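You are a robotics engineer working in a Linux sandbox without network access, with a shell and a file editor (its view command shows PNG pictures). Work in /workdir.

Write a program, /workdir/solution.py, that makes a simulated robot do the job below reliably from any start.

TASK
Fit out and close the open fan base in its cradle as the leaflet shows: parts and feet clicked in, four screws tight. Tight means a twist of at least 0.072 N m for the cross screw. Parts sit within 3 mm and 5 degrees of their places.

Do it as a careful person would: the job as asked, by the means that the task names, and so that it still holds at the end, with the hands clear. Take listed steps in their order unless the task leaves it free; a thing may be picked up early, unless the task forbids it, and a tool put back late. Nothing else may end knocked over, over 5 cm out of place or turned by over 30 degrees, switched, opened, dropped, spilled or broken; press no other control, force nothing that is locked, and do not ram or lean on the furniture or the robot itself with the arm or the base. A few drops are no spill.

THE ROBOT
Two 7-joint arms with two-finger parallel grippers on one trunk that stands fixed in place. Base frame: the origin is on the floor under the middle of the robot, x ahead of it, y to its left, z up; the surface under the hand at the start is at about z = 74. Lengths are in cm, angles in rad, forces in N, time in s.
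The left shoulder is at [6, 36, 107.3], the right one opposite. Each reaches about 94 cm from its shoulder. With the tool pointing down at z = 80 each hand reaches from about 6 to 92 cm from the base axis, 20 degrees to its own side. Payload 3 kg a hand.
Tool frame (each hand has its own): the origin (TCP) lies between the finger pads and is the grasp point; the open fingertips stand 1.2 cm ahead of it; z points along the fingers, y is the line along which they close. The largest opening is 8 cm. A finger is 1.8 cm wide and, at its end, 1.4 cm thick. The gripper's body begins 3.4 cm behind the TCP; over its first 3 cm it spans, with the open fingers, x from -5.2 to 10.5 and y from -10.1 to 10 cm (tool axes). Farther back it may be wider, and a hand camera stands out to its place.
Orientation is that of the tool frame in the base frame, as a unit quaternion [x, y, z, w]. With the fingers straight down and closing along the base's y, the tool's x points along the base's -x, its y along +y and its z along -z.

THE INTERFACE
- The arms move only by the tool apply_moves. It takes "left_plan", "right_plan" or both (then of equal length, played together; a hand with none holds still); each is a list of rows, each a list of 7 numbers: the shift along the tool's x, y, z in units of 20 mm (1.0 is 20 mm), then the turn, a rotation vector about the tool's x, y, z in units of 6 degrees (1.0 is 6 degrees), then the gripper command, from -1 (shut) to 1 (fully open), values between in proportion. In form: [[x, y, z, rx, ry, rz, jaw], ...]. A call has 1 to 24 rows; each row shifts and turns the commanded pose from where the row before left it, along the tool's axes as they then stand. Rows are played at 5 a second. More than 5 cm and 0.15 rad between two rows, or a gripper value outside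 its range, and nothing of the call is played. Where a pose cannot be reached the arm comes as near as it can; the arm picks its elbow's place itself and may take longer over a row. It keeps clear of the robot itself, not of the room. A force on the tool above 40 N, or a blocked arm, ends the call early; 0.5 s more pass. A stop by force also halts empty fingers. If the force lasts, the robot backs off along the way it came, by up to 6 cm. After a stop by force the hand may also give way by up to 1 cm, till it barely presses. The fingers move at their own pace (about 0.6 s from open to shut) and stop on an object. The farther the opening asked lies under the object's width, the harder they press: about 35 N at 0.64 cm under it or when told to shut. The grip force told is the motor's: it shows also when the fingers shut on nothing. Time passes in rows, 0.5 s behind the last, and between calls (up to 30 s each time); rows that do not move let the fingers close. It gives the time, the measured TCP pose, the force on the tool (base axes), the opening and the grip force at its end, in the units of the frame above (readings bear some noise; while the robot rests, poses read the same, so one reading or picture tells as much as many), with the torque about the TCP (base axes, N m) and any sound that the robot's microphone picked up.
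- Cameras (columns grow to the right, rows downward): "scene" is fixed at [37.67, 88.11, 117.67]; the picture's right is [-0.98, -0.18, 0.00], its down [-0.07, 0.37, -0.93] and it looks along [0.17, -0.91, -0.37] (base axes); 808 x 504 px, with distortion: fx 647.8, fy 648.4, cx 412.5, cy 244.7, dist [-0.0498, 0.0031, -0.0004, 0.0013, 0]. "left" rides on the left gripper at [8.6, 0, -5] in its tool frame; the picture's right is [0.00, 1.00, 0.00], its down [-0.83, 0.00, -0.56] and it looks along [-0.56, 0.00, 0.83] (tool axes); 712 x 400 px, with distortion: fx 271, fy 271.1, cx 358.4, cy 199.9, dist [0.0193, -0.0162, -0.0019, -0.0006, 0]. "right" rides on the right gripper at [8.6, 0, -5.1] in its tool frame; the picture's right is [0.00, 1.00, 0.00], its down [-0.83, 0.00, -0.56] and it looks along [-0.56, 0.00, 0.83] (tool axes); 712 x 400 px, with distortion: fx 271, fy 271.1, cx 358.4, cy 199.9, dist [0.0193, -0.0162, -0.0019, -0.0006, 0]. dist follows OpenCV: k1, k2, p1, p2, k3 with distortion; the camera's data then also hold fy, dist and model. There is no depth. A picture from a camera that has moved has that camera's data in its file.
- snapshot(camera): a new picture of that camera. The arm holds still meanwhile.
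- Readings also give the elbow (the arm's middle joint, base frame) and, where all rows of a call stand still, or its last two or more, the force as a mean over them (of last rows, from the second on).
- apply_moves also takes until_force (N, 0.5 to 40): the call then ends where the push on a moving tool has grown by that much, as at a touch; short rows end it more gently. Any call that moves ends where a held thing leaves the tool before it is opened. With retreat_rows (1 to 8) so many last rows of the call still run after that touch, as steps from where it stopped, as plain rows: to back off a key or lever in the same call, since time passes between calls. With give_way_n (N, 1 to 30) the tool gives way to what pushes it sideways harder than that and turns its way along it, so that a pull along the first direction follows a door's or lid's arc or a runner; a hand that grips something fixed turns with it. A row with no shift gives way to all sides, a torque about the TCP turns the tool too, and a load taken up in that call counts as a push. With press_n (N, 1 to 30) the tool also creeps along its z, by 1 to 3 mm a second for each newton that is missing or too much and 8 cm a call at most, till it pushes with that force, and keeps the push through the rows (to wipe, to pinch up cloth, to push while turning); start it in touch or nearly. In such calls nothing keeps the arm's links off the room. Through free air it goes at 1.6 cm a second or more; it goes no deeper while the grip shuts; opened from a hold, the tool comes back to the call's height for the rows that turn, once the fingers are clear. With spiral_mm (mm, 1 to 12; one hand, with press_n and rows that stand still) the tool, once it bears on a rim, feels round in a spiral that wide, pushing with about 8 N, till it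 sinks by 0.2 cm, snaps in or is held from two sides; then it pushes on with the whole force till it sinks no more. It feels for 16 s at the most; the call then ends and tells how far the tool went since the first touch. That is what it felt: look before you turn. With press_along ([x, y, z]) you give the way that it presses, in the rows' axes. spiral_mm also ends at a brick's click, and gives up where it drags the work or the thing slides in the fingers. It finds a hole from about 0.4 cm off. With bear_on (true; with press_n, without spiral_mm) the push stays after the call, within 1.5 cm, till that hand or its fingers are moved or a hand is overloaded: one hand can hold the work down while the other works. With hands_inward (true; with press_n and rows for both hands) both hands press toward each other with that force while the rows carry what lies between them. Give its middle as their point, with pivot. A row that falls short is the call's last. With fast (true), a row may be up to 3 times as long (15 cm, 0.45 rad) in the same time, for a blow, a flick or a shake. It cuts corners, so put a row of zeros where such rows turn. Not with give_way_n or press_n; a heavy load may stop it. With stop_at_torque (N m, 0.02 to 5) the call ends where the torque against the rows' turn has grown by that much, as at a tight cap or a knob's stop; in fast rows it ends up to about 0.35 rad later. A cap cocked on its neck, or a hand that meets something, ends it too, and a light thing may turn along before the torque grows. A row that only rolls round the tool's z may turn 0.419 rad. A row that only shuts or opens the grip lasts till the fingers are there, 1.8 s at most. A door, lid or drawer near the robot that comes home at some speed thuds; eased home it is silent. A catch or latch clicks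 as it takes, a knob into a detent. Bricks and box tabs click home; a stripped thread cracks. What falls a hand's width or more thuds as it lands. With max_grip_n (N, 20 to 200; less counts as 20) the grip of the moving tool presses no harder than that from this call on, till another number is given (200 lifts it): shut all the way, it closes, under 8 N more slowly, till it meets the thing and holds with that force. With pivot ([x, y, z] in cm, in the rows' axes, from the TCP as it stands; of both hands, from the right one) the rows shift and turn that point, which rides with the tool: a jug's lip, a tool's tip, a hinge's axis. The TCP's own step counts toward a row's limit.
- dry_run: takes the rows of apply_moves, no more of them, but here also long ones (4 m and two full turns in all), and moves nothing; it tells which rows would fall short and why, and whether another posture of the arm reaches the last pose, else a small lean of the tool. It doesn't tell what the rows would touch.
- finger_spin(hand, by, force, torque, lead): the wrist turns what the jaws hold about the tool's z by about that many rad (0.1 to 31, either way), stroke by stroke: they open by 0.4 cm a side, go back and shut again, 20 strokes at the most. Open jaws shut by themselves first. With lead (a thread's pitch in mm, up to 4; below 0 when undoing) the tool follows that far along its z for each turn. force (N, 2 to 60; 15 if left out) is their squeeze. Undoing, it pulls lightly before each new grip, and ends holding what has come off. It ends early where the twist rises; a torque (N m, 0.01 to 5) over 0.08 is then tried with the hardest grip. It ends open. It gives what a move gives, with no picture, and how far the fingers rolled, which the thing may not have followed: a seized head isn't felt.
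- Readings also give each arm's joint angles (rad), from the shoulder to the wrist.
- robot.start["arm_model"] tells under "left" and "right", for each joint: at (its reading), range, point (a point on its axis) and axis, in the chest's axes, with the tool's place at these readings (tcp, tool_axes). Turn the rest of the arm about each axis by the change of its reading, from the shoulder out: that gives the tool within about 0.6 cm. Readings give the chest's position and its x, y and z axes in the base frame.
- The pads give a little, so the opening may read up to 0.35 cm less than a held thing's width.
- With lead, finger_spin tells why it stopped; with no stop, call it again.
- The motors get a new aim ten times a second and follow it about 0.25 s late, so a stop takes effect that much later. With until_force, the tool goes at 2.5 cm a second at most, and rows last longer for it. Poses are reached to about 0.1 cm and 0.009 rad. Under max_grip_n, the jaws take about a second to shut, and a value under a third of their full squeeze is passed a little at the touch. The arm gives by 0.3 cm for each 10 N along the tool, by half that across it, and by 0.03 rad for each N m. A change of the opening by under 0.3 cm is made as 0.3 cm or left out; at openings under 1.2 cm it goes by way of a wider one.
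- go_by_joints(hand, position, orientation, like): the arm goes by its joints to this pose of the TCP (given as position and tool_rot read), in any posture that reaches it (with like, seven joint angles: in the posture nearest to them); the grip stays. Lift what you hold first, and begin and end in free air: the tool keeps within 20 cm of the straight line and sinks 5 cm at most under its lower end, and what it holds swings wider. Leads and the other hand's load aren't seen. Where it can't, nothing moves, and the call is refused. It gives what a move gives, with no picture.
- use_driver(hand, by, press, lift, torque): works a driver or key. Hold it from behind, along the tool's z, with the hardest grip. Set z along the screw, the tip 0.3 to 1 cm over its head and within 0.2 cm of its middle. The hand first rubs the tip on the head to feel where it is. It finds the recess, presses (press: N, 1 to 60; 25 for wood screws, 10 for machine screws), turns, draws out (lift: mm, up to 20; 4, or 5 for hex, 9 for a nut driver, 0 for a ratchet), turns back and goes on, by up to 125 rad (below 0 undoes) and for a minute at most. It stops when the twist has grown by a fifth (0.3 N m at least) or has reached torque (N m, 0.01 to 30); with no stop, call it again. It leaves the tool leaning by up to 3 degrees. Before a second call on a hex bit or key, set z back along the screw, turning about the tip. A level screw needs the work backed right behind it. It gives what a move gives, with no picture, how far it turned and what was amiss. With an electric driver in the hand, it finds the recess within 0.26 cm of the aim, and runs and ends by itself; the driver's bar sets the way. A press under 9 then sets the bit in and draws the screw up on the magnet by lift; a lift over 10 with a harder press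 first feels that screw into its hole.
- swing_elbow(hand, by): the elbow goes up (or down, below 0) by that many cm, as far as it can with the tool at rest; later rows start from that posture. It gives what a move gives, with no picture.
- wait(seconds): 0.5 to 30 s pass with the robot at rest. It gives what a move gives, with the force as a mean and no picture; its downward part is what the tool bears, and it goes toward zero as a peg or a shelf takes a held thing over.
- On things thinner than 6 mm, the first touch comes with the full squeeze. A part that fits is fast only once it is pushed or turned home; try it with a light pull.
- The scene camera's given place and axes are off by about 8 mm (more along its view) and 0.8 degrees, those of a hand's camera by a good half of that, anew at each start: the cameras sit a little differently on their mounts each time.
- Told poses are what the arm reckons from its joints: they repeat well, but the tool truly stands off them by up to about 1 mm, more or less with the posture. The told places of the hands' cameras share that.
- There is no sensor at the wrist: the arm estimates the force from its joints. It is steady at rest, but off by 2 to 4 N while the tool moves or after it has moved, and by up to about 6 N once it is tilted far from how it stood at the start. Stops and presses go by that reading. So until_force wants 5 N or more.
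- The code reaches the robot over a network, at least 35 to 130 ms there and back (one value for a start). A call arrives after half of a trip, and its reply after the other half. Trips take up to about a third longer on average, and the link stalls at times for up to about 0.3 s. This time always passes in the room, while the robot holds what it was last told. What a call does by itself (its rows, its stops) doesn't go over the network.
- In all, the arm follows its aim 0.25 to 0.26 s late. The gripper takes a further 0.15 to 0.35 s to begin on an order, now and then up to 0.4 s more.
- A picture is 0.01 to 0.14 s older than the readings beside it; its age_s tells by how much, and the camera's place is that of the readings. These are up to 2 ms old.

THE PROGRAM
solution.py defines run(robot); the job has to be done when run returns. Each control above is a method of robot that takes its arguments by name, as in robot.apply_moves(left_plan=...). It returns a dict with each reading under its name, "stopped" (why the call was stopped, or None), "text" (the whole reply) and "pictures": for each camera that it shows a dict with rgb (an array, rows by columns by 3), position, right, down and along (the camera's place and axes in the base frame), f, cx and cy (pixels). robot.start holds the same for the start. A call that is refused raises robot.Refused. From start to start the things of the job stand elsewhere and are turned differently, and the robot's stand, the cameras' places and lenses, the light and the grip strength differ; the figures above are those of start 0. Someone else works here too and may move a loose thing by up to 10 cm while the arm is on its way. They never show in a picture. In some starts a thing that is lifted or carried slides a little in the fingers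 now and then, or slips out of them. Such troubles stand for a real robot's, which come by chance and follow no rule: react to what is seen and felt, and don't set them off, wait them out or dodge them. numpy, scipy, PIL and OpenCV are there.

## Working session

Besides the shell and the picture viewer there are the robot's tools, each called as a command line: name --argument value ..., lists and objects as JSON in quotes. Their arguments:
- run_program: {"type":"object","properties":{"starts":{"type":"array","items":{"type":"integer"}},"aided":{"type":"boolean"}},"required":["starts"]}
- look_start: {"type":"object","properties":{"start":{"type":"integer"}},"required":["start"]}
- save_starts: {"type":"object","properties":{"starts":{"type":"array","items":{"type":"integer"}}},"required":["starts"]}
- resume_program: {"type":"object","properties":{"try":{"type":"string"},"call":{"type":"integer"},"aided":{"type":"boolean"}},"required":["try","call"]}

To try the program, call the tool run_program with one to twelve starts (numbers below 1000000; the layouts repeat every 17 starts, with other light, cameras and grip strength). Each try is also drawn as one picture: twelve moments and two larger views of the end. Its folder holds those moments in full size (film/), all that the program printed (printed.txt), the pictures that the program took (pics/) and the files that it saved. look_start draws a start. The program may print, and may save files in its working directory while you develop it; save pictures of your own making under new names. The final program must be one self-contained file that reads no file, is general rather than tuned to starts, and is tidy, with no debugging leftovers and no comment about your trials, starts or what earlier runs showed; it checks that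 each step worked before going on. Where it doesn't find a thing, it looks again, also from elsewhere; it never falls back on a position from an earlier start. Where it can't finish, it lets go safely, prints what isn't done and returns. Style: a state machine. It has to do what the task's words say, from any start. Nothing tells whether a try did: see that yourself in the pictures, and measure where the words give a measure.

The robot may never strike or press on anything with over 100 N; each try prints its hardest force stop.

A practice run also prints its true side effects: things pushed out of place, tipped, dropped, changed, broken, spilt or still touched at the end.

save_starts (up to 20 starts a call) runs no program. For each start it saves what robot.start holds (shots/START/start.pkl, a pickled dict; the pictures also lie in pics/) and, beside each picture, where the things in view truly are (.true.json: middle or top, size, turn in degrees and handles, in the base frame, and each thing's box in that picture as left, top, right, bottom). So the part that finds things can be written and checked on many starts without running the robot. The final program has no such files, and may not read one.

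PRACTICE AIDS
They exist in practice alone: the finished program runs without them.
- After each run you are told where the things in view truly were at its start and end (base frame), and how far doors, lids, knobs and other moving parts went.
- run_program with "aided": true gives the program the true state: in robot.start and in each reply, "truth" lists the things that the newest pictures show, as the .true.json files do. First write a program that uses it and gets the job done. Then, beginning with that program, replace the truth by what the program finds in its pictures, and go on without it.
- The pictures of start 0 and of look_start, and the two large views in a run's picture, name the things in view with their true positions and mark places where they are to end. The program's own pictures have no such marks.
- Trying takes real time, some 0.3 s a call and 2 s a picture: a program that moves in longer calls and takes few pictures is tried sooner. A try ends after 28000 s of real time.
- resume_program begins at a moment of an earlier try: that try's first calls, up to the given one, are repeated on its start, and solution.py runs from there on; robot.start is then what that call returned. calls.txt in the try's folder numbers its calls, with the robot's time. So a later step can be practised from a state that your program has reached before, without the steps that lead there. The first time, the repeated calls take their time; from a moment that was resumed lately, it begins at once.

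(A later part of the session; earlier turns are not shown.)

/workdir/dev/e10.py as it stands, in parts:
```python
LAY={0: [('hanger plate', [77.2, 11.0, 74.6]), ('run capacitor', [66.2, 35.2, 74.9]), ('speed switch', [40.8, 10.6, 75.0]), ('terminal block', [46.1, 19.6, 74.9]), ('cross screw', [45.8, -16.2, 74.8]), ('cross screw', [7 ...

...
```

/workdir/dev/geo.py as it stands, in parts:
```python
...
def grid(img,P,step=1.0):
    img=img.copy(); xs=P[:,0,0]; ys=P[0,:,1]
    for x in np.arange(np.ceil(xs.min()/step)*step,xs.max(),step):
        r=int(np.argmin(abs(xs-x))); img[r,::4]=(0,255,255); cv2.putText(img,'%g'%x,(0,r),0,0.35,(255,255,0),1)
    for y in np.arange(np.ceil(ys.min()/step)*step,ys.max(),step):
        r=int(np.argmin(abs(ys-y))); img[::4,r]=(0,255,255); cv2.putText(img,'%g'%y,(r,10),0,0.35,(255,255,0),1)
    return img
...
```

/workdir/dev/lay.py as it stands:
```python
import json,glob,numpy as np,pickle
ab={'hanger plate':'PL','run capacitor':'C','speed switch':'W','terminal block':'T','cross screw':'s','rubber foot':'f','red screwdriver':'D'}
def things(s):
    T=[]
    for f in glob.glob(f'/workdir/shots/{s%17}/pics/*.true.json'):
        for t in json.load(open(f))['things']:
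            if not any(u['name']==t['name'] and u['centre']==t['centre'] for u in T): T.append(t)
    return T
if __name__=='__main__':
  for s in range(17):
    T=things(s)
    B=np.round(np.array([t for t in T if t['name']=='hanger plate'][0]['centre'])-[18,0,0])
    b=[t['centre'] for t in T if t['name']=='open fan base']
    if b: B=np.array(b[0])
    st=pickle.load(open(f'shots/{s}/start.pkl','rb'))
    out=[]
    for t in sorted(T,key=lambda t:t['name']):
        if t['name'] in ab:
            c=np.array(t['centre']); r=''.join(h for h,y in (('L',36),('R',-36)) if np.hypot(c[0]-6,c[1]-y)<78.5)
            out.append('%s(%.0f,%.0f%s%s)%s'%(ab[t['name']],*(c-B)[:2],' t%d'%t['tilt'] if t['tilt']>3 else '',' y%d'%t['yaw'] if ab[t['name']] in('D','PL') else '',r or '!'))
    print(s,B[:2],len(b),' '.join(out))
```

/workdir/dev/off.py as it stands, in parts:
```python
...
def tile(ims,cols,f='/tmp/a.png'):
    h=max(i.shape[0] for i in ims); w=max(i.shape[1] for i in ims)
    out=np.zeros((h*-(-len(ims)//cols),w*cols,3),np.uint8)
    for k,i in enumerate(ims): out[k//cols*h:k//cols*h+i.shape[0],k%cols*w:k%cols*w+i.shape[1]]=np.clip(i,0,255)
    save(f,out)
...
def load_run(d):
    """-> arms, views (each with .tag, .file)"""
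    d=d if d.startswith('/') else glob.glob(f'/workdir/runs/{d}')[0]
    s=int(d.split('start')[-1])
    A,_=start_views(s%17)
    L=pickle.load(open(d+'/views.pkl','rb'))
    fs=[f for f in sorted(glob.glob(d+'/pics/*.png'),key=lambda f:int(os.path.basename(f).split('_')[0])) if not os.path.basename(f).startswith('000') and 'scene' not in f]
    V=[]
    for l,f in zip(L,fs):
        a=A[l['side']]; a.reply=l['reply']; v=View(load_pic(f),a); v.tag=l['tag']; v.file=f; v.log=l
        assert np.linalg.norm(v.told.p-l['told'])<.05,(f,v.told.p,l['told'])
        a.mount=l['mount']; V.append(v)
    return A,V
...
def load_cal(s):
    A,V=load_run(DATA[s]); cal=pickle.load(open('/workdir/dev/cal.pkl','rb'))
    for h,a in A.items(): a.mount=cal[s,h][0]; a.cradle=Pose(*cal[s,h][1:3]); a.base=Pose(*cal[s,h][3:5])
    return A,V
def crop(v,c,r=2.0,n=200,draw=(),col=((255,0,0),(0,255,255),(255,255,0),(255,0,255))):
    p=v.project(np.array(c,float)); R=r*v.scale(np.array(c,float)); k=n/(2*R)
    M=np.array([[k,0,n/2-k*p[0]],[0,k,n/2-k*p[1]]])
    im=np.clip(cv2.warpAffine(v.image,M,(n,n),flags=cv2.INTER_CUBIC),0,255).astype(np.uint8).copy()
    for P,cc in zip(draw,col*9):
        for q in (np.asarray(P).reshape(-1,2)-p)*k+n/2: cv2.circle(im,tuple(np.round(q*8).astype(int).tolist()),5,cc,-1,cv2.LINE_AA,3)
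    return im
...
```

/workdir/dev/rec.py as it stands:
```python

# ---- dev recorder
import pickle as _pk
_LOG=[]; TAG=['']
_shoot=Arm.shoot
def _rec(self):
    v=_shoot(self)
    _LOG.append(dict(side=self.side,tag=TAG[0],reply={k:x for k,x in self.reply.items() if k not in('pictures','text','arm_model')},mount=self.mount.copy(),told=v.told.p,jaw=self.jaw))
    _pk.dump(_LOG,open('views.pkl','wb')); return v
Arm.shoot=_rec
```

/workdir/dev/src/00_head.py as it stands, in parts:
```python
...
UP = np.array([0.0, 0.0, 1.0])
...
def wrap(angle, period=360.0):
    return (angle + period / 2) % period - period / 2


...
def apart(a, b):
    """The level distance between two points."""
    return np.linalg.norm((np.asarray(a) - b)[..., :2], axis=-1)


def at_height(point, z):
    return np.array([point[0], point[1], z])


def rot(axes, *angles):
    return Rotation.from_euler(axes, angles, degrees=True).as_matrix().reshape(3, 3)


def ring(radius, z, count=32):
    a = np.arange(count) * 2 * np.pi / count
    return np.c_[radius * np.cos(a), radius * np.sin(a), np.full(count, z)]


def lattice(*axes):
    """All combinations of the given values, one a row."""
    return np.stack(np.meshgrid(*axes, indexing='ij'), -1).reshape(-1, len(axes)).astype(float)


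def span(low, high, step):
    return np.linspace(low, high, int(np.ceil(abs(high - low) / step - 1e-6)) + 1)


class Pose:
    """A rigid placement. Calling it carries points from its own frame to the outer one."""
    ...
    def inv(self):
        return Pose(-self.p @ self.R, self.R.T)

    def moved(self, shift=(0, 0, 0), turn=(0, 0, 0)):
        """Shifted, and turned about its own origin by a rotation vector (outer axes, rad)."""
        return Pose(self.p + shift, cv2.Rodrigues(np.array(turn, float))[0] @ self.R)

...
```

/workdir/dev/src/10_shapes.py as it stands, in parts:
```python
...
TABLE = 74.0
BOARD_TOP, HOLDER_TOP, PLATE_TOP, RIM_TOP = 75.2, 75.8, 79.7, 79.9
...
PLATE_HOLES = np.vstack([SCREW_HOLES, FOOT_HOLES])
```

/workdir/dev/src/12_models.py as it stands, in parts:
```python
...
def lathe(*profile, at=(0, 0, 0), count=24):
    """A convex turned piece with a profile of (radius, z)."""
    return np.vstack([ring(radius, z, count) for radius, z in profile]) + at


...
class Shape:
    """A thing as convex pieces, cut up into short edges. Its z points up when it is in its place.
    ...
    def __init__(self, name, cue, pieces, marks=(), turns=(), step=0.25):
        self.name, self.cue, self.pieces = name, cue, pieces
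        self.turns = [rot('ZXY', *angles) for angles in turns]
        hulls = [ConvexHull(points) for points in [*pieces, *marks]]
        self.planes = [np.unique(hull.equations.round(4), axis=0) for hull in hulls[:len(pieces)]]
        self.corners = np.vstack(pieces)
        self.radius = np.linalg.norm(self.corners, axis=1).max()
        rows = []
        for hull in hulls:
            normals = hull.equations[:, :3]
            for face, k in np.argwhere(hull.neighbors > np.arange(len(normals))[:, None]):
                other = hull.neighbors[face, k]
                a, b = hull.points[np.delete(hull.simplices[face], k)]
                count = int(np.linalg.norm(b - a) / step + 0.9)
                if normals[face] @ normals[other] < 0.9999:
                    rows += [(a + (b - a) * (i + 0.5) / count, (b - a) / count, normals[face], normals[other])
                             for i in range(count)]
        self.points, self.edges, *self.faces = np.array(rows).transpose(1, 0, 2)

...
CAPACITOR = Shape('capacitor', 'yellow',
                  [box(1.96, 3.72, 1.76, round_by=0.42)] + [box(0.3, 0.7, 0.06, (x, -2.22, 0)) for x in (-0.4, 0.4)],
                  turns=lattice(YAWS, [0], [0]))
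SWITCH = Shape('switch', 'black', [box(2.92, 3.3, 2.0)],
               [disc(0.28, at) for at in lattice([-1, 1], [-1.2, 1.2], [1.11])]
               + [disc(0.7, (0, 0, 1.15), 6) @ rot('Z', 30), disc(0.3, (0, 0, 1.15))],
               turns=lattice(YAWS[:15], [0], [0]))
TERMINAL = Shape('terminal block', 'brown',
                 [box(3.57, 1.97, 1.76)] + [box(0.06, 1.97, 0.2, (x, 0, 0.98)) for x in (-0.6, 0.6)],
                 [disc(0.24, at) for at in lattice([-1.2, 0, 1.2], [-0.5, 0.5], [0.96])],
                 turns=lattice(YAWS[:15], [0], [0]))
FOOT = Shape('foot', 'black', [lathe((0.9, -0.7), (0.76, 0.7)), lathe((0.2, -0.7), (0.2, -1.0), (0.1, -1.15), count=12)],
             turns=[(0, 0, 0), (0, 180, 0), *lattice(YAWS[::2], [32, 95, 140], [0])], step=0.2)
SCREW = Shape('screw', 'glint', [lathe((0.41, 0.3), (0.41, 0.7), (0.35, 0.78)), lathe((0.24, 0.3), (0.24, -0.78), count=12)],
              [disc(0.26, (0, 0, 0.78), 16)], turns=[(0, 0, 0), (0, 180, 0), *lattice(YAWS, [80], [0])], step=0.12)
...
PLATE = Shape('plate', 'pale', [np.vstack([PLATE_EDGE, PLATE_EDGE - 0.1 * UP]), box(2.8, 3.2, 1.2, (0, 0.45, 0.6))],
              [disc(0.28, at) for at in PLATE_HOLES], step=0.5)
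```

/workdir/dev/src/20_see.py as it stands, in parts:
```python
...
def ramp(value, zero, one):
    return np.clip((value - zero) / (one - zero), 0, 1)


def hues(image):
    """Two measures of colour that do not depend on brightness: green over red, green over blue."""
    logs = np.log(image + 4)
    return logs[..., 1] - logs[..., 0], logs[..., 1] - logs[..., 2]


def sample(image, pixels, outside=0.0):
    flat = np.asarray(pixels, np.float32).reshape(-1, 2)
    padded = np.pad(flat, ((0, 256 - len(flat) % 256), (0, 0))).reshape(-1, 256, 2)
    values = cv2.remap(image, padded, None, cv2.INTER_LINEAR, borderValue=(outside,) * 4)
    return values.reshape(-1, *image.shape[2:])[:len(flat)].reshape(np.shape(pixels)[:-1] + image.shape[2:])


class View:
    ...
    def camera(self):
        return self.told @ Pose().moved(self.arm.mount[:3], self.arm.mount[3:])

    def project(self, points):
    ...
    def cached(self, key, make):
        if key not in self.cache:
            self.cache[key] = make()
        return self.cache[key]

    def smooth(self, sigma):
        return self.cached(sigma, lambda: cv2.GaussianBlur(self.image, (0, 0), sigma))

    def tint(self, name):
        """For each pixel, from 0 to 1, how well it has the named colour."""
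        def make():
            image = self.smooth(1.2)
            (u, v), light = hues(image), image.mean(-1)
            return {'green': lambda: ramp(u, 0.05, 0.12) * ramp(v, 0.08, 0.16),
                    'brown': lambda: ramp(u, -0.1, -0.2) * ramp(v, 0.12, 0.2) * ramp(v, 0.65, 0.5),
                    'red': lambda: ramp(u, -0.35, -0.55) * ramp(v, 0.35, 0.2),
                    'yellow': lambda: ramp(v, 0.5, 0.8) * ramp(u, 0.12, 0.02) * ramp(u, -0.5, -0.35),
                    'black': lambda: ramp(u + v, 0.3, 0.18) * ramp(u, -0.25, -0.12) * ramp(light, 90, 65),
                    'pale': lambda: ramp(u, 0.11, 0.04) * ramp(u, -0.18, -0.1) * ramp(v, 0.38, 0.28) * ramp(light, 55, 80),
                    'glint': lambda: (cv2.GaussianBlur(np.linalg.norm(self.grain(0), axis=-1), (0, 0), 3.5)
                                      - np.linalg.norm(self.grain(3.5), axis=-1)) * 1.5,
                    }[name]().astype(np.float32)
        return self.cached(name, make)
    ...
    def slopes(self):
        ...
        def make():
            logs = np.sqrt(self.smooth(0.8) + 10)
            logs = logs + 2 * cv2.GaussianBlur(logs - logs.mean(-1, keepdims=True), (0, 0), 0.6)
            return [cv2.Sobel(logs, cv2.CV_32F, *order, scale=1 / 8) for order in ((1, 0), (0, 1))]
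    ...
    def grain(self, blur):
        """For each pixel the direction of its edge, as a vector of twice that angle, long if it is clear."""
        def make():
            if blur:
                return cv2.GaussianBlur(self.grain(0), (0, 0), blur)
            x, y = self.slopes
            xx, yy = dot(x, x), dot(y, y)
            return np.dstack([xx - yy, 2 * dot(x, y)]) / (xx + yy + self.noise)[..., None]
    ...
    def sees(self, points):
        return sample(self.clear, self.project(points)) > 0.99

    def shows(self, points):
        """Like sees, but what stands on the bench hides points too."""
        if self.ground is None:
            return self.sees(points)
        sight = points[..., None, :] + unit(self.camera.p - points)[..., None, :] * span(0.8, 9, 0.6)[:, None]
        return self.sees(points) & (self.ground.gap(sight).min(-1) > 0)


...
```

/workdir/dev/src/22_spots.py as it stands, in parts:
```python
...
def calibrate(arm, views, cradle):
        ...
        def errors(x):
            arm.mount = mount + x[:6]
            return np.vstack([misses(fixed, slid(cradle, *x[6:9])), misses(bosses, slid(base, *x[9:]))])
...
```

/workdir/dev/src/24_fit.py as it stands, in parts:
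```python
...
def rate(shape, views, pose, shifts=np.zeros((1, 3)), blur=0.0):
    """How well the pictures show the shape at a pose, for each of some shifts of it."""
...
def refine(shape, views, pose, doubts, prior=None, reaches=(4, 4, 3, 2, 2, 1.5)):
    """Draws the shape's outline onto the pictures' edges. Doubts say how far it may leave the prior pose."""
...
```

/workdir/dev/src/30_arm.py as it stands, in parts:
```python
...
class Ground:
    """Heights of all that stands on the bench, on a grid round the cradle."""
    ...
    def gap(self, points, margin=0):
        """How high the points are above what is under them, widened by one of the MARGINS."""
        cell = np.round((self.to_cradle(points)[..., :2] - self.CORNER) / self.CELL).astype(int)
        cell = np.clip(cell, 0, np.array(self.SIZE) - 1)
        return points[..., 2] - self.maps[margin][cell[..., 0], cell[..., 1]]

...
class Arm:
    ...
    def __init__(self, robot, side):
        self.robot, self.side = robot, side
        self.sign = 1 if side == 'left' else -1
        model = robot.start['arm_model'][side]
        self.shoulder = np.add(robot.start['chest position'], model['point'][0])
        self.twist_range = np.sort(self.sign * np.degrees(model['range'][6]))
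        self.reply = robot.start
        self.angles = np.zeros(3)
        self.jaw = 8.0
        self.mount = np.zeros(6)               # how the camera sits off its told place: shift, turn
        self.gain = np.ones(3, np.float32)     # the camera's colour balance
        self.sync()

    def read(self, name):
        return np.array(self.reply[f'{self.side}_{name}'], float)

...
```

View /tmp/a.png

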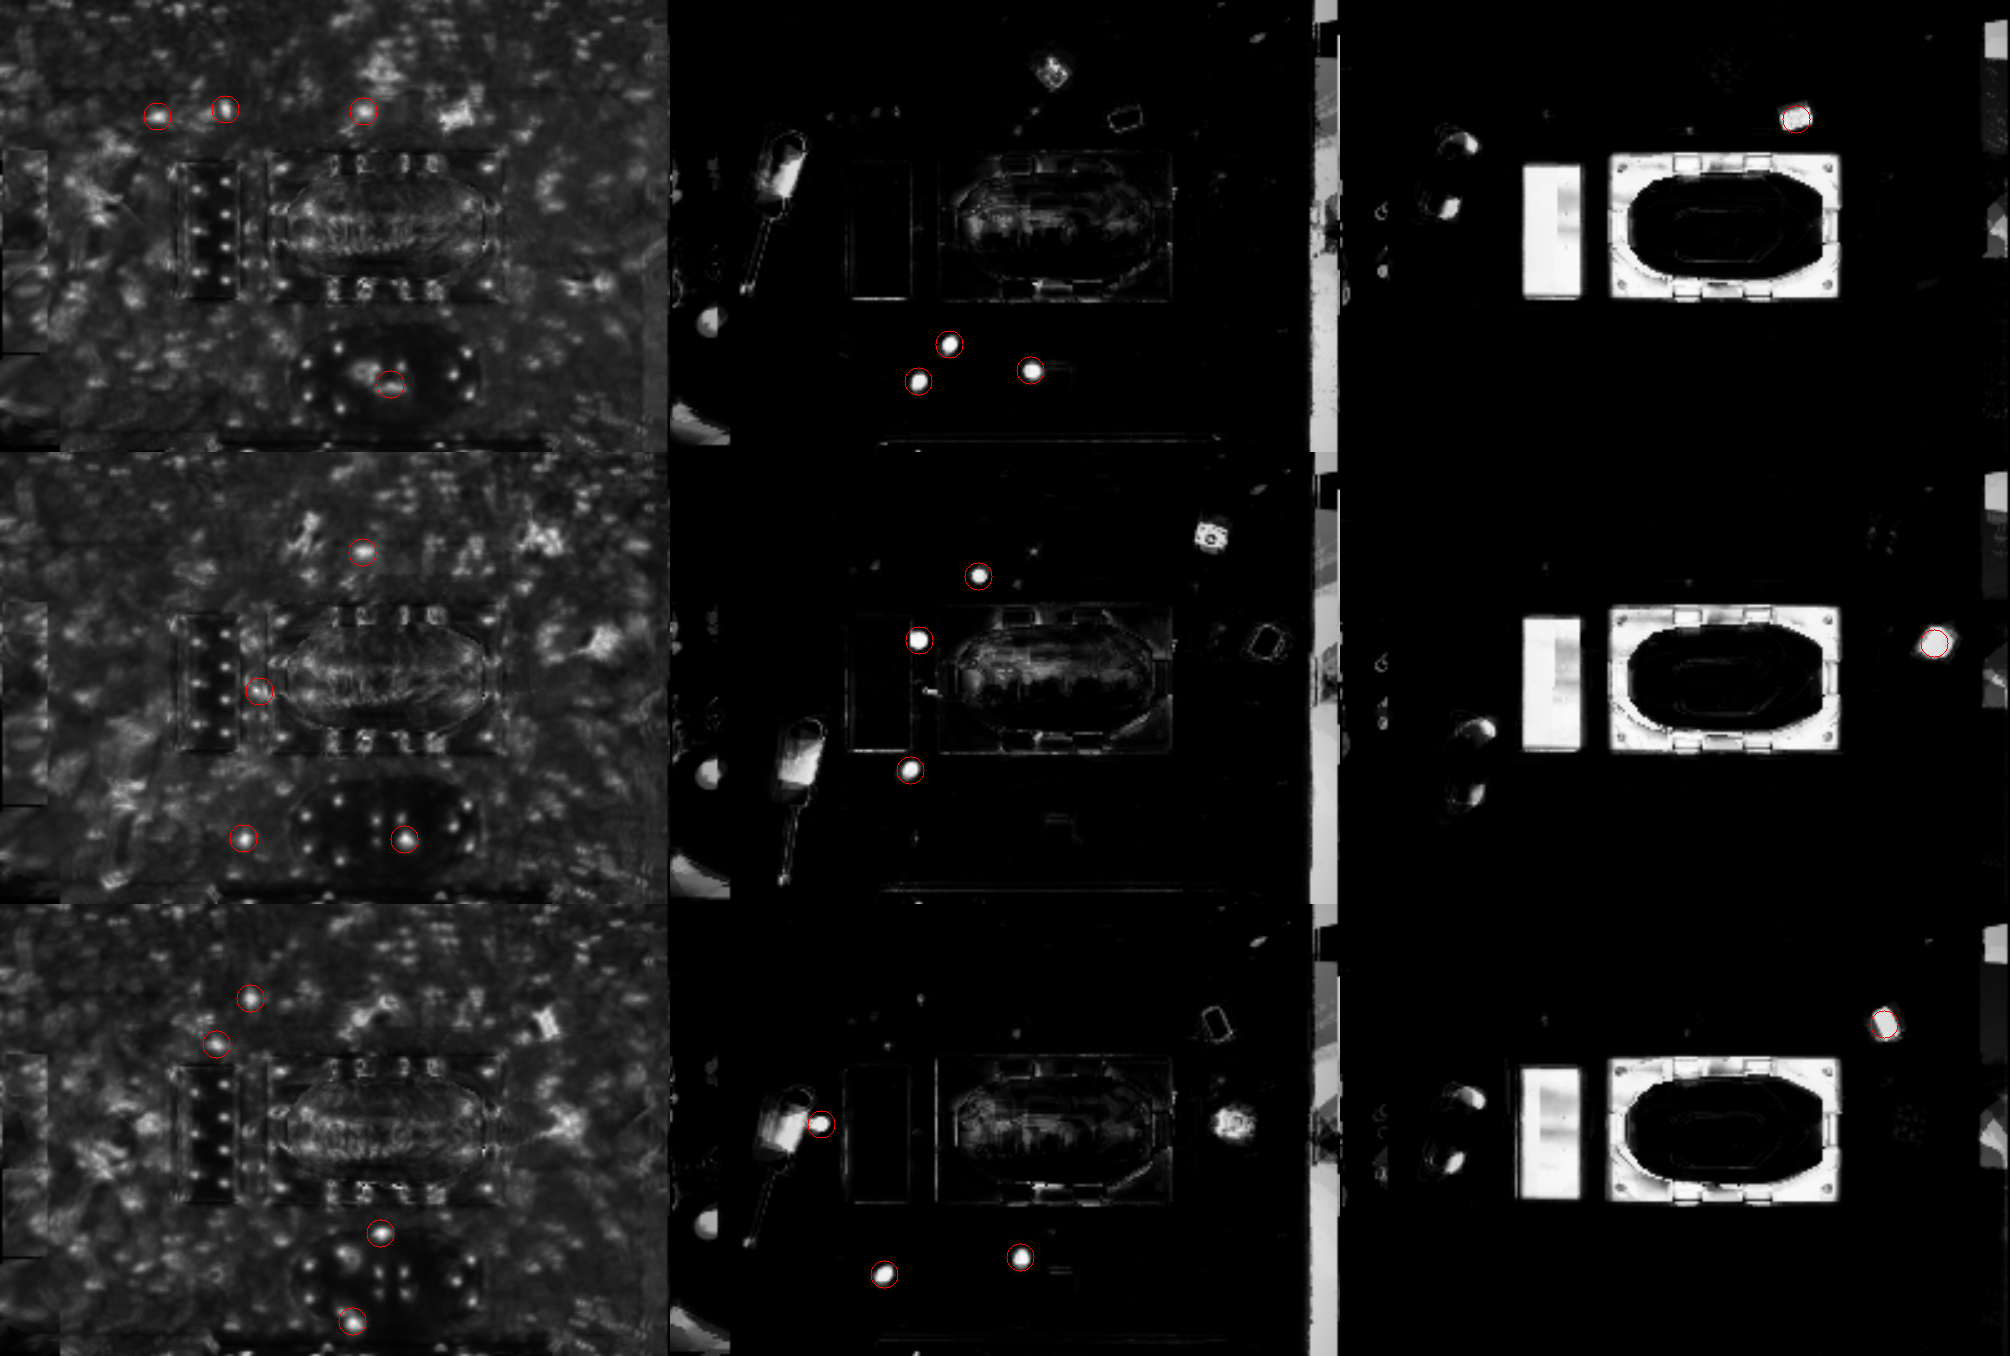

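```bash
cd /workdir/dev && cat > t8.py <<'EOF'
from off import *
I=[]
for s in (0,4,8,13):
    A,V=load_cal(s); t=[t for t in things(s) if 'driver' in t['name']][0]
    W=[v for v in V if v.tag!='tour' and 'driver' in v.tag[0]]
    F=Pose(at_height(t['centre'],75.55),rot('Z',t['yaw']))
    for v in W[:2]:
        xs,ys=span(-11,11,.025),span(-2.5,2.5,.025)
        P=F(lattice(ys,xs,[0])[:,[1,0,2]]); im=(sample(v.image,v.project(P)).reshape(len(ys),len(xs),3)*1.5).clip(0,255).astype(np.uint8)
        for x in range(-11,12): cv2.line(im,((x+11)*40,0),((x+11)*40,12),(0,255,255)); cv2.putText(im,str(x),((x+11)*40+2,22),0,.35,(255,255,0))
        for y in range(-2,3): im[int((y+2.5)*40),::8]=(0,255,255)
        print(F.inv()(v.camera.p)); I.append(im)
tile(I,2)
EOF
python t8.py; ls ../runs/015_start0/pics ../runs/018_start0/pics ../runs/019_start0/pics | grep png | tr '\n' ' '
```

```text
[ 1.74 -1.61 17.38]
[ 9.98  0.35 15.41]
[ 2.3   0.02 17.21]
[ 7.8   6.64 15.23]
[ 1.13 -2.66 17.52]
[ 9.55 -3.6  15.67]
[ 2.23 -0.56 17.73]
[ 8.42  5.32 15.8 ]
316_left.png 321_left.png 323_left.png 325_left.png 329_left.png 333_left.png 335_left.png 345_left.png 347_right.png 351_left.png 352_right.png 354_left.png 355_right.png 357_left.png 358_right.png 360_left.png 361_right.png 363_left.png 364_right.png 366_left.png 367_right.png 370_left.png 371_right.png 373_right.png 493_right.png 507_right.png 522_right.png 536_right.png 571_right.png 576_left.png 581_left.png 583_right.png 585_right.png 592_left.png 599_left.png 606_left.png 613_left.png 620_left.png 627_left.png 634_left.png 641_left.png 649_left.png 656_left.png 657_right.png 658_right.png 661_right.png 662_left.png 670_left.png 678_left.png 684_left.png 689_left.png 695_left.png 703_left.png 709_left.png 718_left.png 726_left.png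 733_left.png 741_left.png 747_left.png 754_left.png 756_right.png 
```

View /tmp/a.png

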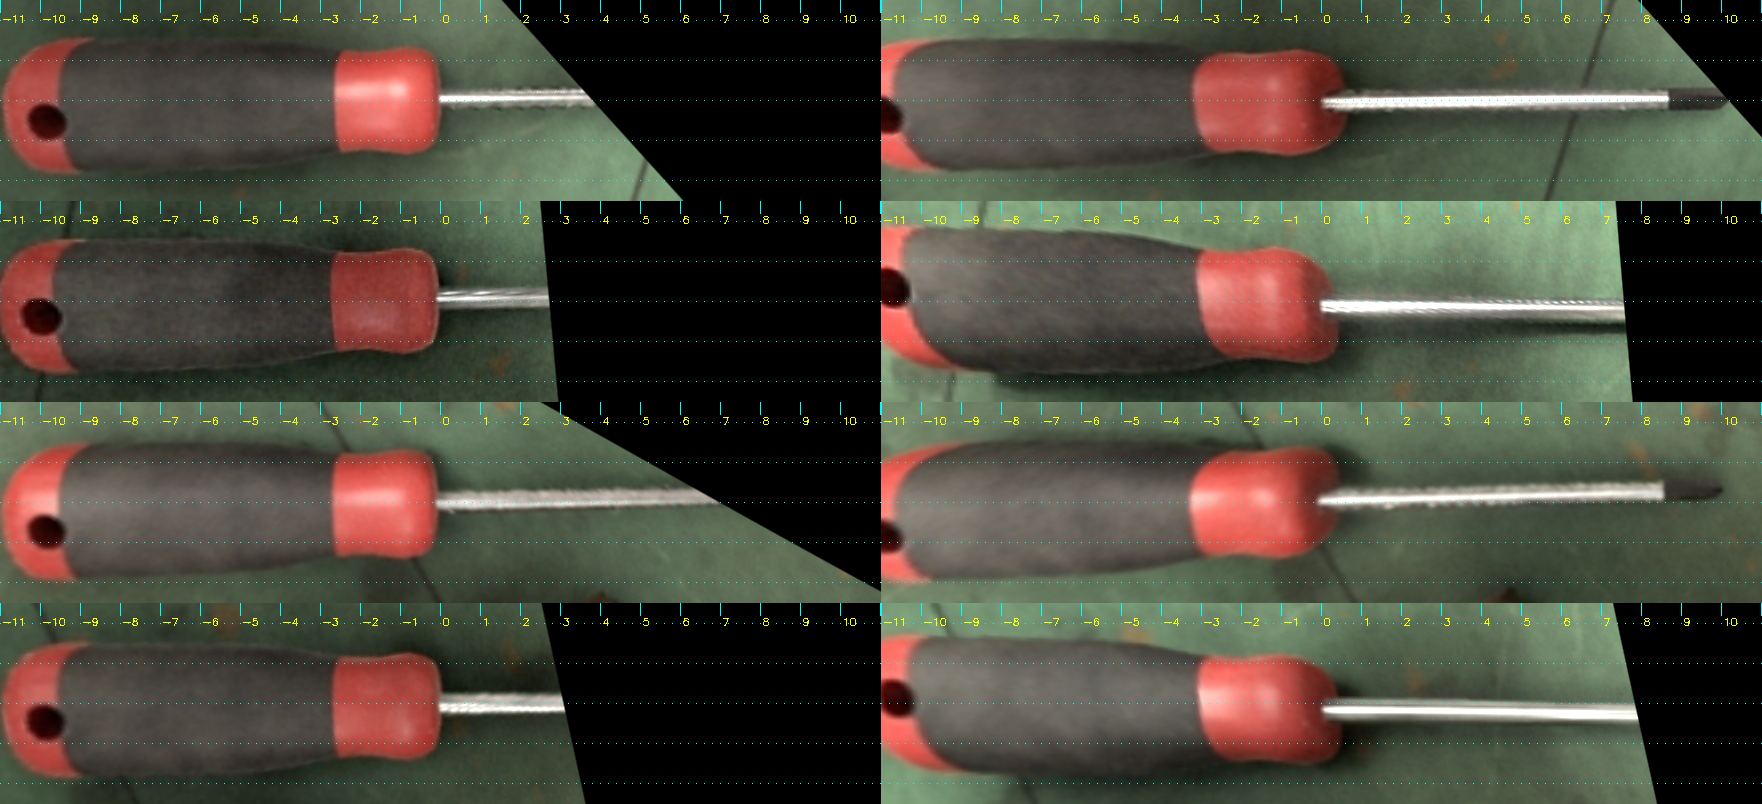

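```bash
cd /workdir/dev && python - <<'EOF'
p='/workdir/dev/src/12_models.py'; s=open(p).read()
s=s.replace("for at in PLATE_HOLES], step=0.5)","for at in PLATE_HOLES], turns=lattice(np.arange(0, 360, 4), [0], [0]), step=0.5)")
s+='''DRIVER = Shape('screwdriver', 'red',
               [lathe((0.7, -9.2), (1.15, -8.9), (1.5, -8.3), (1.62, -7.4)),
                lathe((1.62, -7.4), (1.58, -4.3), (1.45, -2.8), (1.22, -1.2)),
                lathe((1.22, -1.2), (1.3, 0.4), (1.15, 0.9), (0.85, 1.2)),
                lathe((0.27, 1.2), (0.27, 9.8), count=12), lathe((0.27, 9.8), (0.27, 10.6), (0.06, 11.2), count=12)],
               turns=lattice(np.arange(0, 360, 4), [0], [90]), step=0.4)
'''
s=s.replace("        self.radius = np.linalg.norm(self.corners, axis=1).max()\n","        self.radius = np.linalg.norm(self.corners, axis=1).max()\n        self.width = np.ptp(self.corners[:, 0])\n")
open(p,'w').write(s)
p='/workdir/dev/src/20_see.py'; s=open(p).read()
a=s.index("                    'black': lambda"); b=s.index("                    }[name]()")
s=s[:a]+'''                    'grey': lambda: ramp(u + v, 0.3, 0.18) * ramp(u, -0.2, -0.1) * ramp(v, 0.3, 0.22),
                    'black': lambda: self.tint('grey') * ramp(light, 100, 70),
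                    'pale': lambda: ramp(u, 0.11, 0.04) * ramp(u, -0.18, -0.1) * ramp(v, 0.38, 0.28) * ramp(light, 55, 80),
                    'glint': lambda: ramp(blurred(self.tint('grey'), 3), 0.02, 0.3) * 1.5 * (
                        blurred(np.linalg.norm(self.grain(0), axis=-1), 3.5) - np.linalg.norm(self.grain(3.5), axis=-1)),
'''+s[b:]
s=s.replace("def hues(image):","def blurred(image, sigma):\n    return cv2.GaussianBlur(image, (0, 0), sigma)\n\n\ndef hues(image):")
s=s.replace("cv2.GaussianBlur(logs - logs.mean(-1, keepdims=True), (0, 0), 0.6)","blurred(logs - logs.mean(-1, keepdims=True), 0.6)").replace("cv2.GaussianBlur(self.grain(0), (0, 0), blur)","blurred(self.grain(0), blur)")
s=s.replace('''    def smooth(self, sigma):
        return self.cached(sigma, lambda: cv2.GaussianBlur(self.image, (0, 0), sigma))

''','').replace("self.smooth(1.2)","blurred(self.image, 1.2)").replace("self.smooth(0.8)","blurred(self.image, 0.8)")
s=s.replace("        return self.told @ Pose().moved(self.arm.mount[:3], self.arm.mount[3:])","        return self.told @ self.arm.mount")
open(p,'w').write(s)
p='/workdir/dev/src/30_arm.py'; s=open(p).read()
s=s.replace("self.mount = np.zeros(6)               # how the camera sits off its told place: shift, turn","self.mount = Pose()                    # how the camera sits off its told place")
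open(p,'w').write(s)
p='/workdir/dev/src/22_spots.py'; s=open(p).read()
s=s.replace("arm.mount = mount + x[:6]","arm.mount = mount.moved(x[:3], x[3:6])")
open(p,'w').write(s)
p='/workdir/dev/off.py'; s=open(p).read()
s=s.replace("a.mount=l['mount'];","a.mount=Pose().moved(l['mount'][:3],l['mount'][3:]);").replace("a.mount=cal[s,h][0];","a.mount=Pose().moved(cal[s,h][0][:3],cal[s,h][0][3:]);")
open(p,'w').write(s)
p='/workdir/dev/rec.py'; s=open(p).read()
s=s.replace("mount=self.mount.copy()","mount=np.r_[self.mount.p,Rotation.from_matrix(self.mount.R).as_rotvec()]")
open(p,'w').write(s)
EOF
cat > src/26_find.py <<'EOF'


class Thing:
    """A loose thing: its shape, where it was last seen, and how sure that sighting was."""

    def __init__(self, shape, pose, score):
        self.shape, self.pose, self.score = shape, pose, score

    @property
    def solids(self):
        return [self.pose(piece) for piece in self.shape.pieces]

    def covers(self, point, margin):
        hulls = (cv2.convexHull(np.float32(solid[:, :2])) for solid in self.solids)
        return any(cv2.pointPolygonTest(hull, tuple(point[:2]), True) > -margin for hull in hulls)


def locate(shape, views, ground, near, radius):
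    """The likeliest way in which the shape lies on the ground near a point."""
    spots = near + lattice(*[np.linspace(-radius, radius, 13)] * 2, [0])
    spots[:, 2] -= ground.gap(spots)
    middle = spots[len(spots) // 2]
    blur = 1.0 if radius < 1.2 else 2.0
    guesses = []
    for R in shape.turns:
        pose = Pose(middle - UP * (shape.corners @ R[2]).min(), R)
        scores = rate(shape, views, pose, spots - middle, blur)
        guesses.append((scores.max(), pose.moved(spots[scores.argmax()] - middle)))
    guesses.sort(key=lambda guess: -guess[0])
    poses = [refine(shape, views, pose, (0.5, 0.5, 0.05, 2, 2, 15))
             for score, pose in guesses[:4] if score >= guesses[0][0] - 0.1]
    return max((Thing(shape, pose, rate(shape, views, pose)[0]) for pose in poses), key=lambda thing: thing.score)


class Survey:
    """Several pictures of the bench, searched together for loose things."""
    CELL = 0.3

    def __init__(self, views, cradle):
        self.views, self.cradle = views, cradle
        ground = Ground(cradle)
        xs, ys = np.arange(-26, 26.5, self.CELL), np.arange(-40.5, 33, self.CELL)
        self.grid = cradle(lattice(xs, ys, [0])).reshape(len(xs), len(ys), 3)
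        self.grid[..., 2] -= ground.gap(self.grid)
        self.layers = []
        for points in (self.grid + 0.4 * UP, self.grid + 1.2 * UP, self.grid + 2.4 * UP):
            for view in views:
                view.ground = ground
            weights = np.array([v.shows(points) * (25 / np.linalg.norm(points - v.camera.p, axis=-1)) ** 3 for v in views])
            self.layers.append(([np.float32(v.project(points)) for v in views], weights / (weights.sum(0) + 0.1)))

    def peaks(self, shape):
        """The places that look like the shape in all pictures, the likeliest first."""
        heat = np.max([sum(np.sqrt(np.maximum(sample(view.tint(shape.cue), p), 0)) * w
                           for view, p, w in zip(self.views, *layer)) ** 2 for layer in self.layers], axis=0)
        heat *= self.grid[..., 2] < (HOLDER_TOP if shape in (SCREW, FOOT) else TABLE) + 0.1
        heat = blurred(np.float32(heat), 0.3 * shape.width / self.CELL)
        top = (heat == cv2.dilate(heat, np.ones((7, 7), np.uint8))) & (heat > 0.2)
        return self.grid[top][np.argsort(-heat[top])]

    def find(self, shape, count, known):
        """Candidates for some things of a shape besides the known things, the likeliest first."""
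        ground = Ground(self.cradle, [solid for thing in known if thing.shape is PLATE for solid in thing.solids])
        others = [thing for thing in known if thing.shape is not PLATE]
        peaks = [p for p in self.peaks(shape) if not any(thing.covers(p, 0.3) for thing in others)]
        found = []
        for peak in peaks[:count + (16 if shape is SCREW else 3)]:
            views = [v for v in self.views if v.shows(peak + ring(0.3, 0.8, 4)).all()]
            views.sort(key=lambda v: np.linalg.norm(v.camera.p - peak))
            if views:
                found.append(locate(shape, views[:5], ground, peak, 0.6 + 0.12 * shape.width))
        found.sort(key=lambda thing: -thing.score)
        return [thing for i, thing in enumerate(found)
                if not any(other.covers(thing.pose.p, 0.3) for other in found[:i] + others)]
EOF
cat > t9.py <<'EOF'
from off import *
KEY={PLATE:'hanger plate',DRIVER:'red screwdriver',CAPACITOR:'run capacitor',TERMINAL:'terminal block',SWITCH:'speed switch',FOOT:'rubber foot',SCREW:'cross screw'}
for s in map(int,sys.argv[1:]):
    A,V=load_cal(s); T=[v for v in V if v.tag=='tour']; C=A['left'].cradle; t=time.time()
    S=Survey(T,C); K=[]; out=[]
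    for sh,n in((PLATE,1),(DRIVER,1),(CAPACITOR,1),(TERMINAL,1),(SWITCH,1),(FOOT,3),(SCREW,4)):
        F=S.find(sh,n,K); K+=F[:n]; tr=[t for t in things(s) if t['name']==KEY[sh]]; o=sh.name[:3]+':'
        for k,f in enumerate(F):
            b=min(tr,key=lambda t:apart(t['centre'],f.pose.p)) if tr else None
            ok=b and apart(b['centre'],f.pose.p)<(1.7 if sh is DRIVER else .6)
            if ok or k<=n: o+=' %s%.2f'%('' if ok else 'X',f.score)+('(t%d/%d)'%(f.pose.tilt,b['tilt']) if ok and sh is not DRIVER and abs(f.pose.tilt-b['tilt'])>10 else '')+('(yaw!)' if ok and sh in(CAPACITOR,PLATE,SWITCH) and abs(wrap(f.pose.yaw-b['yaw']-90,180 if sh is SWITCH else 360))>4 else '')+(str(C.inv()(f.pose.p)[:2].round()) if not ok and (k<n or f.score>.45) else '')
        out.append(o)
    print(s,' '.join(out),'%.0fs'%(time.time()-t),flush=True)
EOF
export OMP_NUM_THREADS=1; (python t9.py 0 1 2 3 4 5 7 8 > /tmp/o1 2>&1 &  python t9.py 9 10 11 12 13 14 15 16 > /tmp/o2 2>&1; wait); cat /tmp/o1 /tmp/o2
```

```text
0 pla: 0.86 scr: 0.63 cap: 0.86 ter: 0.65 X0.16 swi: X0.11[25. 33.] X0.11 foo: 0.84 0.76 X0.19[ 5. 32.] X0.16 scr: 0.58 0.54 0.47 0.35 X0.32 17s
1 pla: 0.80 X0.21 scr: 0.66 cap: 0.75(yaw!) ter: 0.58 X0.17 swi: 0.75 X0.13 foo: 0.71 0.67(t0/173) 0.56 X0.26 scr: 0.60 0.50 X0.36[-7. 13.] 0.33 X0.33 0.32 18s
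2 pla: 0.86 X0.11 scr: X0.65[  8. -33.] cap: 0.76(yaw!) ter: 0.72 X0.15 swi: X0.15[ 8. 33.] X0.11 foo: 0.68 X0.22[23. 32.] X0.21[15. 32.] X0.19 scr: 0.57 0.49 0.46 0.40 X0.28 20s
3 pla: 0.86 scr: 0.70 cap: 0.78(yaw!) ter: 0.55 X0.17 swi: X0.12[25. 33.] X0.11 foo: 0.74 0.52 0.39(t31/90) X0.36 scr: 0.55 0.50 0.34 0.33 X0.28 18s
4 pla: 0.85 scr: 0.68 cap: 0.82 ter: 0.65 X0.17 swi: 0.77 X0.11 foo: 0.65 0.52 X0.23[24. 32.] X0.18 scr: 0.54 0.45 0.36 X0.35[ 6. -2.] 0.30 17s
5 pla: 0.87 scr: 0.67 cap: 0.87 ter: 0.64 X0.18 swi: 0.66 X0.14 foo: 0.88 0.74 0.73 X0.24 scr: 0.58 0.55 0.54 0.43 X0.31 17s
7 pla: 0.79 scr: 0.67 cap: 0.73 ter: 0.58 X0.15 swi: X0.12[-7. 33.] X0.07 foo: 0.73 X0.19[24. 32.] X0.17[12. 32.] X0.16 scr: 0.59 0.54 0.42 X0.34[ -7. -41.] 0.30 18s
8 pla: 0.87 scr: 0.70 cap: 0.80 ter: 0.61 X0.16 swi: X0.22[-26.  33.] X0.11 foo: 0.75 0.70 X0.26[23. 32.] X0.17 scr: 0.57 0.50 0.44 0.37 X0.32 17s
9 pla: 0.84 X0.21 scr: 0.65 cap: 0.79 ter: 0.59 X0.16 swi: X0.10[15. 33.] X0.10 foo: 0.84 0.69 X0.22[22. 32.] X0.18 scr: 0.56 0.43 X0.39[-16.  24.] 0.36 X0.33 0.30 18s
10 pla: 0.82 scr: 0.70 cap: 0.80(yaw!) ter: 0.52 X0.14 swi: 0.71 X0.11 foo: 0.75 X0.20[25. 32.] X0.19[17. 32.] X0.17 scr: 0.57 0.50 0.48 0.47 X0.41 18s
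11 pla: 0.83 scr: 0.70 cap: 0.76 ter: 0.60 X0.15 swi: 0.73 X0.11 foo: 0.81 X0.21[23. 32.] X0.20[26. 32.] X0.20 scr: 0.55 0.51 0.37 0.35 X0.32 17s
12 pla: 0.83 scr: 0.63 cap: 0.83 X0.33 ter: 0.63 X0.15 swi: X0.13[ 7. 33.] X0.13 foo: 0.86 0.74 0.70 X0.26 scr: 0.55 0.54 0.53 0.53 X0.27 17s
13 pla: 0.84 scr: 0.67 cap: 0.77 ter: 0.66 X0.15 swi: X0.12[24. 33.] X0.11 foo: 0.85 0.71 0.71 X0.17 scr: 0.54 0.51 0.45 0.37 X0.31 18s
14 pla: 0.66 scr: 0.69 cap: 0.73(yaw!) X0.11 ter: 0.60 X0.17 swi: X0.12[ 9. 33.] X0.11 foo: 0.58 X0.19[24. 32.] X0.18[14. 32.] X0.18 scr: 0.48 0.46 0.41 X0.36[ 11. -23.] 0.31 18s
15 pla: 0.75 scr: 0.66 cap: 0.73 X0.25 ter: 0.58 X0.15 swi: X0.12[ 8. 33.] X0.12 foo: 0.60 0.55 X0.31[-8. 19.] X0.21 scr: X0.44[ -6. -40.] 0.37 0.37 0.36 X0.32 0.25 19s
16 pla: 0.85 scr: 0.66 cap: 0.83 ter: 0.67 X0.15 swi: X0.10[13. 33.] X0.10 foo: 0.85 0.65 X0.21[23. 32.] X0.19 scr: 0.54 0.53 0.50 0.40 X0.28 17s
```

```bash
cd /workdir/dev && python - <<'EOF'
p='/workdir/dev/src/20_see.py'; s=open(p).read()
s=s.replace("ramp(u, -0.2, -0.1) * ramp(v, 0.3, 0.22),","ramp(u, -0.2, -0.1) * ramp(np.abs(v - 0.05), 0.25, 0.17),")
open(p,'w').write(s)
p='/workdir/dev/src/26_find.py'; s=open(p).read()
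s=s.replace('''        heat = blurred(np.float32(heat), 0.3 * shape.width / self.CELL)
''','''        sigma = 0.25 * shape.width / self.CELL
        heat = blurred(np.float32(heat), sigma) - 0.8 * blurred(np.float32(heat), 4 * sigma)
''').replace("(heat > 0.2)","(heat > 0.12)").replace("np.arange(-40.5, 33,","np.arange(-40, 32,")
s=s.replace('''             for score, pose in guesses[:4] if score >= guesses[0][0] - 0.1]''','''             for score, pose in guesses[:tries] if score >= 0.6 * guesses[0][0] - 0.01]''').replace("near, radius):","near, radius, tries=4):")
open(p,'w').write(s)
EOF
cat > t10.py <<'EOF'
from off import *
from t5 import show
KEY={PLATE:'hanger plate',DRIVER:'red screwdriver',CAPACITOR:'run capacitor',TERMINAL:'terminal block',SWITCH:'speed switch',FOOT:'rubber foot',SCREW:'cross screw'}
rng=np.random.default_rng(0)
for s in map(int,sys.argv[1:]):
    A,V=load_cal(s); out=[]; t0=time.time()
    pl=[t for t in things(s) if 'hanger' in t['name']][0]; pl=Thing(PLATE,Pose(at_height(pl['centre'],74.1),rot('Z',pl['yaw']+90)),1)
    G=Ground(A['left'].cradle,pl.solids)
    for sh in (CAPACITOR,SWITCH,TERMINAL,FOOT,SCREW):
        o=sh.name[:3]+':'
        for b in things(s):
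            W=[v for v in V if v.tag!='tour' and np.allclose(v.tag[1],b['centre'])]
            if b['name']!=KEY[sh] or not W: continue
            for v in W: v.ground=G
            f=locate(sh,W,G,np.array(b['centre'])+rng.uniform(-.3,.3,3),.8,8)
            o+=' %.2f'%f.score+('(d%.1f)'%apart(f.pose.p,b['centre']) if apart(f.pose.p,b['centre'])>(.55 if sh is CAPACITOR else .3) else '')+('(t%d/%d)'%(f.pose.tilt,b['tilt']) if abs(f.pose.tilt-b['tilt'])>4 else '')+('(yaw!)' if sh in(CAPACITOR,TERMINAL,SWITCH) and abs(wrap(f.pose.yaw-b['yaw']-90,360 if sh is CAPACITOR else 180))>2 else '')
            if sh is SCREW: o+='/%.2f'%locate(sh,W,G,np.array(b['centre'])+[0,2.2,0],.8,4).score
            for v in W: v.cache={}
        out.append(o)
    print(s,' '.join(out),'%.0fs'%(time.time()-t0),flush=True)
EOF
cat > par.sh <<'EOF'
#!/bin/bash
export OMP_NUM_THREADS=1; (python $1 0 1 2 3 4 5 7 8 > /tmp/o1 2>&1 &  python $1 9 10 11 12 13 14 15 16 > /tmp/o2 2>&1; wait); cat /tmp/o1 /tmp/o2
EOF
chmod +x par.sh; ./par.sh t10.py; ./par.sh t9.py | sed 's/pla.*swi/swi/'
```

```text
0 cap: 0.86 swi: 0.79 ter: 0.76 foo: 0.64 0.65 0.72 scr: 0.67/0.20 0.54/0.13 0.69/0.13 0.64/0.08 4s
1 cap: 0.92 swi: 0.77 ter: 0.75 foo: 0.67 0.68 0.29 scr: 0.69/0.12 0.64/0.16 0.61/0.15 0.57/0.24 4s
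2 cap: 0.91 swi: 0.79 ter: 0.78 foo: 0.73 0.71 0.54 scr: 0.66/0.11 0.68/0.22 0.62/0.24 0.61/0.21 4s
3 cap: 0.92 swi: 0.77 ter: 0.73 foo: 0.60 0.60 0.78 scr: 0.71/0.14 0.73/0.18 0.69/0.13 0.69/0.18 4s
4 cap: 0.89 swi: 0.80 ter: 0.80 foo: 0.49(t140/145) 0.66 0.63 scr: 0.64/0.14 0.68/0.14 0.52/0.16 0.60/0.13 4s
5 cap: 0.89 swi: 0.76 ter: 0.74 foo: 0.72 0.71 0.78 scr: 0.64/0.11 0.58/0.20 0.67/0.15 0.69/0.18 4s
7 cap: 0.91 swi: 0.76 ter: 0.69 foo: 0.64 0.51 0.69 scr: 0.69/0.17 0.47/0.15 0.41/0.21 0.53/0.11 4s
8 cap: 0.87 swi: 0.80 ter: 0.78 foo: 0.73 0.74 0.69 scr: 0.61/0.15 0.71/0.19 0.67/0.13 0.66/0.10 3s
9 cap: 0.92 swi: 0.78 ter: 0.71 foo: 0.59 0.64 0.74 scr: 0.59/0.13 0.65/0.14 0.23(d0.7)(t82/0)/0.21 0.57/0.20 4s
10 cap: 0.90 swi: 0.76 ter: 0.71 foo: 0.76 0.77 0.78 scr: 0.63/0.15 0.72/0.19 0.73/0.20 0.55/0.11 4s
11 cap: 0.89 swi: 0.77 ter: 0.75 foo: 0.58 0.74 0.61 scr: 0.62/0.18 0.67/0.18 0.67/0.14 0.57/0.21 4s
12 cap: 0.88 swi: 0.78 ter: 0.83 foo: 0.72 0.72 0.64 scr: 0.69/0.20 0.69/0.12 0.70/0.18 0.63/0.17 4s
13 cap: 0.90 swi: 0.76 ter: 0.68 foo: 0.75 0.72 0.69 scr: 0.64/0.26 0.56/0.14 0.58/0.23 0.59/0.19 4s
14 cap: 0.88(t6/0) swi: 0.77 ter: 0.77 foo: 0.75 0.66 0.66 scr: 0.72/0.09 0.67/0.14 0.62/0.13 0.71/0.17 4s
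15 cap: 0.91 swi: 0.78 ter: 0.76 foo: 0.63 0.69 0.75 scr: 0.69/0.14 0.64/0.14 0.71/0.26 0.70/0.09 4s
16 cap: 0.89 swi: 0.75 ter: 0.79 foo: 0.68 0.75 0.71 scr: 0.70/0.13 0.58/0.16 0.69/0.19 0.63/0.20 3s
0 swi: X0.18[-26.  32.] X0.13 foo: 0.84 0.76 0.69 X0.36 scr: 0.58 0.54 0.47 0.35 X0.32 19s
1 swi: 0.75 X0.16 foo: 0.71 0.67(t0/173) 0.55 X0.47[ 12. -41.] scr: 0.60 0.50 X0.36[-7. 13.] X0.33[15. 12.] 0.32 0.31 21s
2 swi: X0.20[-26.  32.] X0.14 foo: 0.74 0.73 0.68 X0.32 scr: 0.57 0.50 0.46 0.40 X0.28 20s
3 swi: 0.75 X0.18 foo: 0.74 0.52 0.39(t32/90) X0.29 scr: 0.55 0.50 0.34 X0.33[ 7. -3.] 0.30 18s
4 swi: 0.77 X0.19 foo: 0.65 0.64 0.52 X0.35 scr: 0.54 0.45 0.37 0.31 X0.28 20s
5 swi: 0.66 X0.15 foo: 0.88 0.74 0.73 X0.35 scr: 0.58 0.55 0.53 0.43 X0.31 21s
7 swi: X0.17[-26.  32.] X0.11 foo: 0.73 0.66 0.65 X0.32 scr: 0.59 0.57 0.43 0.30 X0.30 19s
8 swi: X0.21[-26.  32.] X0.12 foo: 0.75 0.75 0.70 X0.34 scr: 0.57 0.50 0.44 0.38 X0.30 18s
9 swi: 0.75 X0.16 foo: 0.84 0.69 0.51 X0.36 scr: 0.56 0.44 X0.38[ 6. -2.] 0.35 X0.30 0.30 19s
10 swi: 0.71 X0.17 foo: 0.75 0.72 0.71 X0.26 scr: 0.57 0.50 0.48 0.48 X0.34 20s
11 swi: 0.73 X0.17 foo: 0.81 0.62 0.61 X0.25 scr: 0.55 0.54 0.35 X0.35[ 7. -3.] 0.35 21s
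12 swi: X0.19[18.  0.] X0.17 foo: 0.75 0.70 X0.54[-13.   7.] X0.33 scr: 0.55 0.54 0.54 0.53 X0.28 19s
13 swi: X0.15[-26.  32.] X0.13 foo: 0.85 0.71 0.71 X0.27 scr: 0.54 0.51 0.45 0.38 X0.31 19s
14 swi: X0.21[-26.  32.] X0.13 foo: 0.70 0.67 0.59 X0.36 scr: 0.48 0.46 0.41 0.31 X0.30 18s
15 swi: 0.66 X0.15 foo: 0.70 0.60 0.55 X0.34 scr: 0.37 0.37 0.37 X0.28[26. -8.] X0.27 0.25 20s
16 swi: X0.18[-26.  32.] X0.12 foo: 0.85 0.69 0.65 X0.29 scr: 0.54 0.53 0.50 0.40 X0.28 20s
```

```bash
cd /workdir/dev && cat > t11.py <<'EOF'
from off import *
I=[]
for s in (0,2,7,13):
    A,V=load_cal(s); T=[v for v in V if v.tag=='tour']; c=np.array([t for t in things(s) if 'speed' in t['name']][0]['centre'])
    for v in [v for v in T if v.sees(c)][:3]:
        im=crop(v,c,3.5,150); I.append(im); o=v.image; u,w=hues(blurred(o,1.2)); p=v.project(c+ring(1.0,1,8)); print(s,np.median(sample(u,p)).round(2),np.median(sample(w,p)).round(2),np.median(sample(o.mean(-1),p)).round(),end=' | ')
        t=v.tint('black'); v.image=np.dstack([t*255]*3); I.append(crop(v,c,3.5,150)); v.image=o
    S=Survey(T,A['left'].cradle); print(S.peaks(SWITCH)[:6,:2].round().tolist(),c)
tile(I,6)
EOF
python t11.py
```

```text
0 -0.01 0.03 111.0 | 0 -0.04 0.05 57.0 | 0 -0.02 0.02 62.0 | [[53.0, -21.0], [76.0, 8.0], [33.0, 43.0], [78.0, -5.0], [73.0, -2.0], [69.0, 43.0]] [40.8 10.6 75. ]
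2 -0.04 0.07 39.0 | 2 -0.04 0.05 42.0 | 2 -0.04 0.06 30.0 | [[69.0, -41.0], [51.0, -29.0], [84.0, -28.0], [38.0, 23.0], [52.0, -5.0], [56.0, 23.0]] [73.8 12.9 75. ]
7 -0.01 0.04 108.0 | 7 -0.03 0.04 61.0 | 7 -0.01 0.01 54.0 | [[67.0, -29.0], [33.0, 33.0], [73.0, -7.0], [77.0, -20.0], [52.0, 33.0], [65.0, 32.0]] [43.4  2.4 75. ]
13 -0.05 0.05 34.0 | 13 -0.04 0.01 39.0 | 13 -0.03 0.04 56.0 | [[68.0, -26.0], [78.0, -5.0], [33.0, 33.0], [50.0, -15.0], [46.0, -16.0], [52.0, 28.0]] [52.4 28.3 75. ]
```

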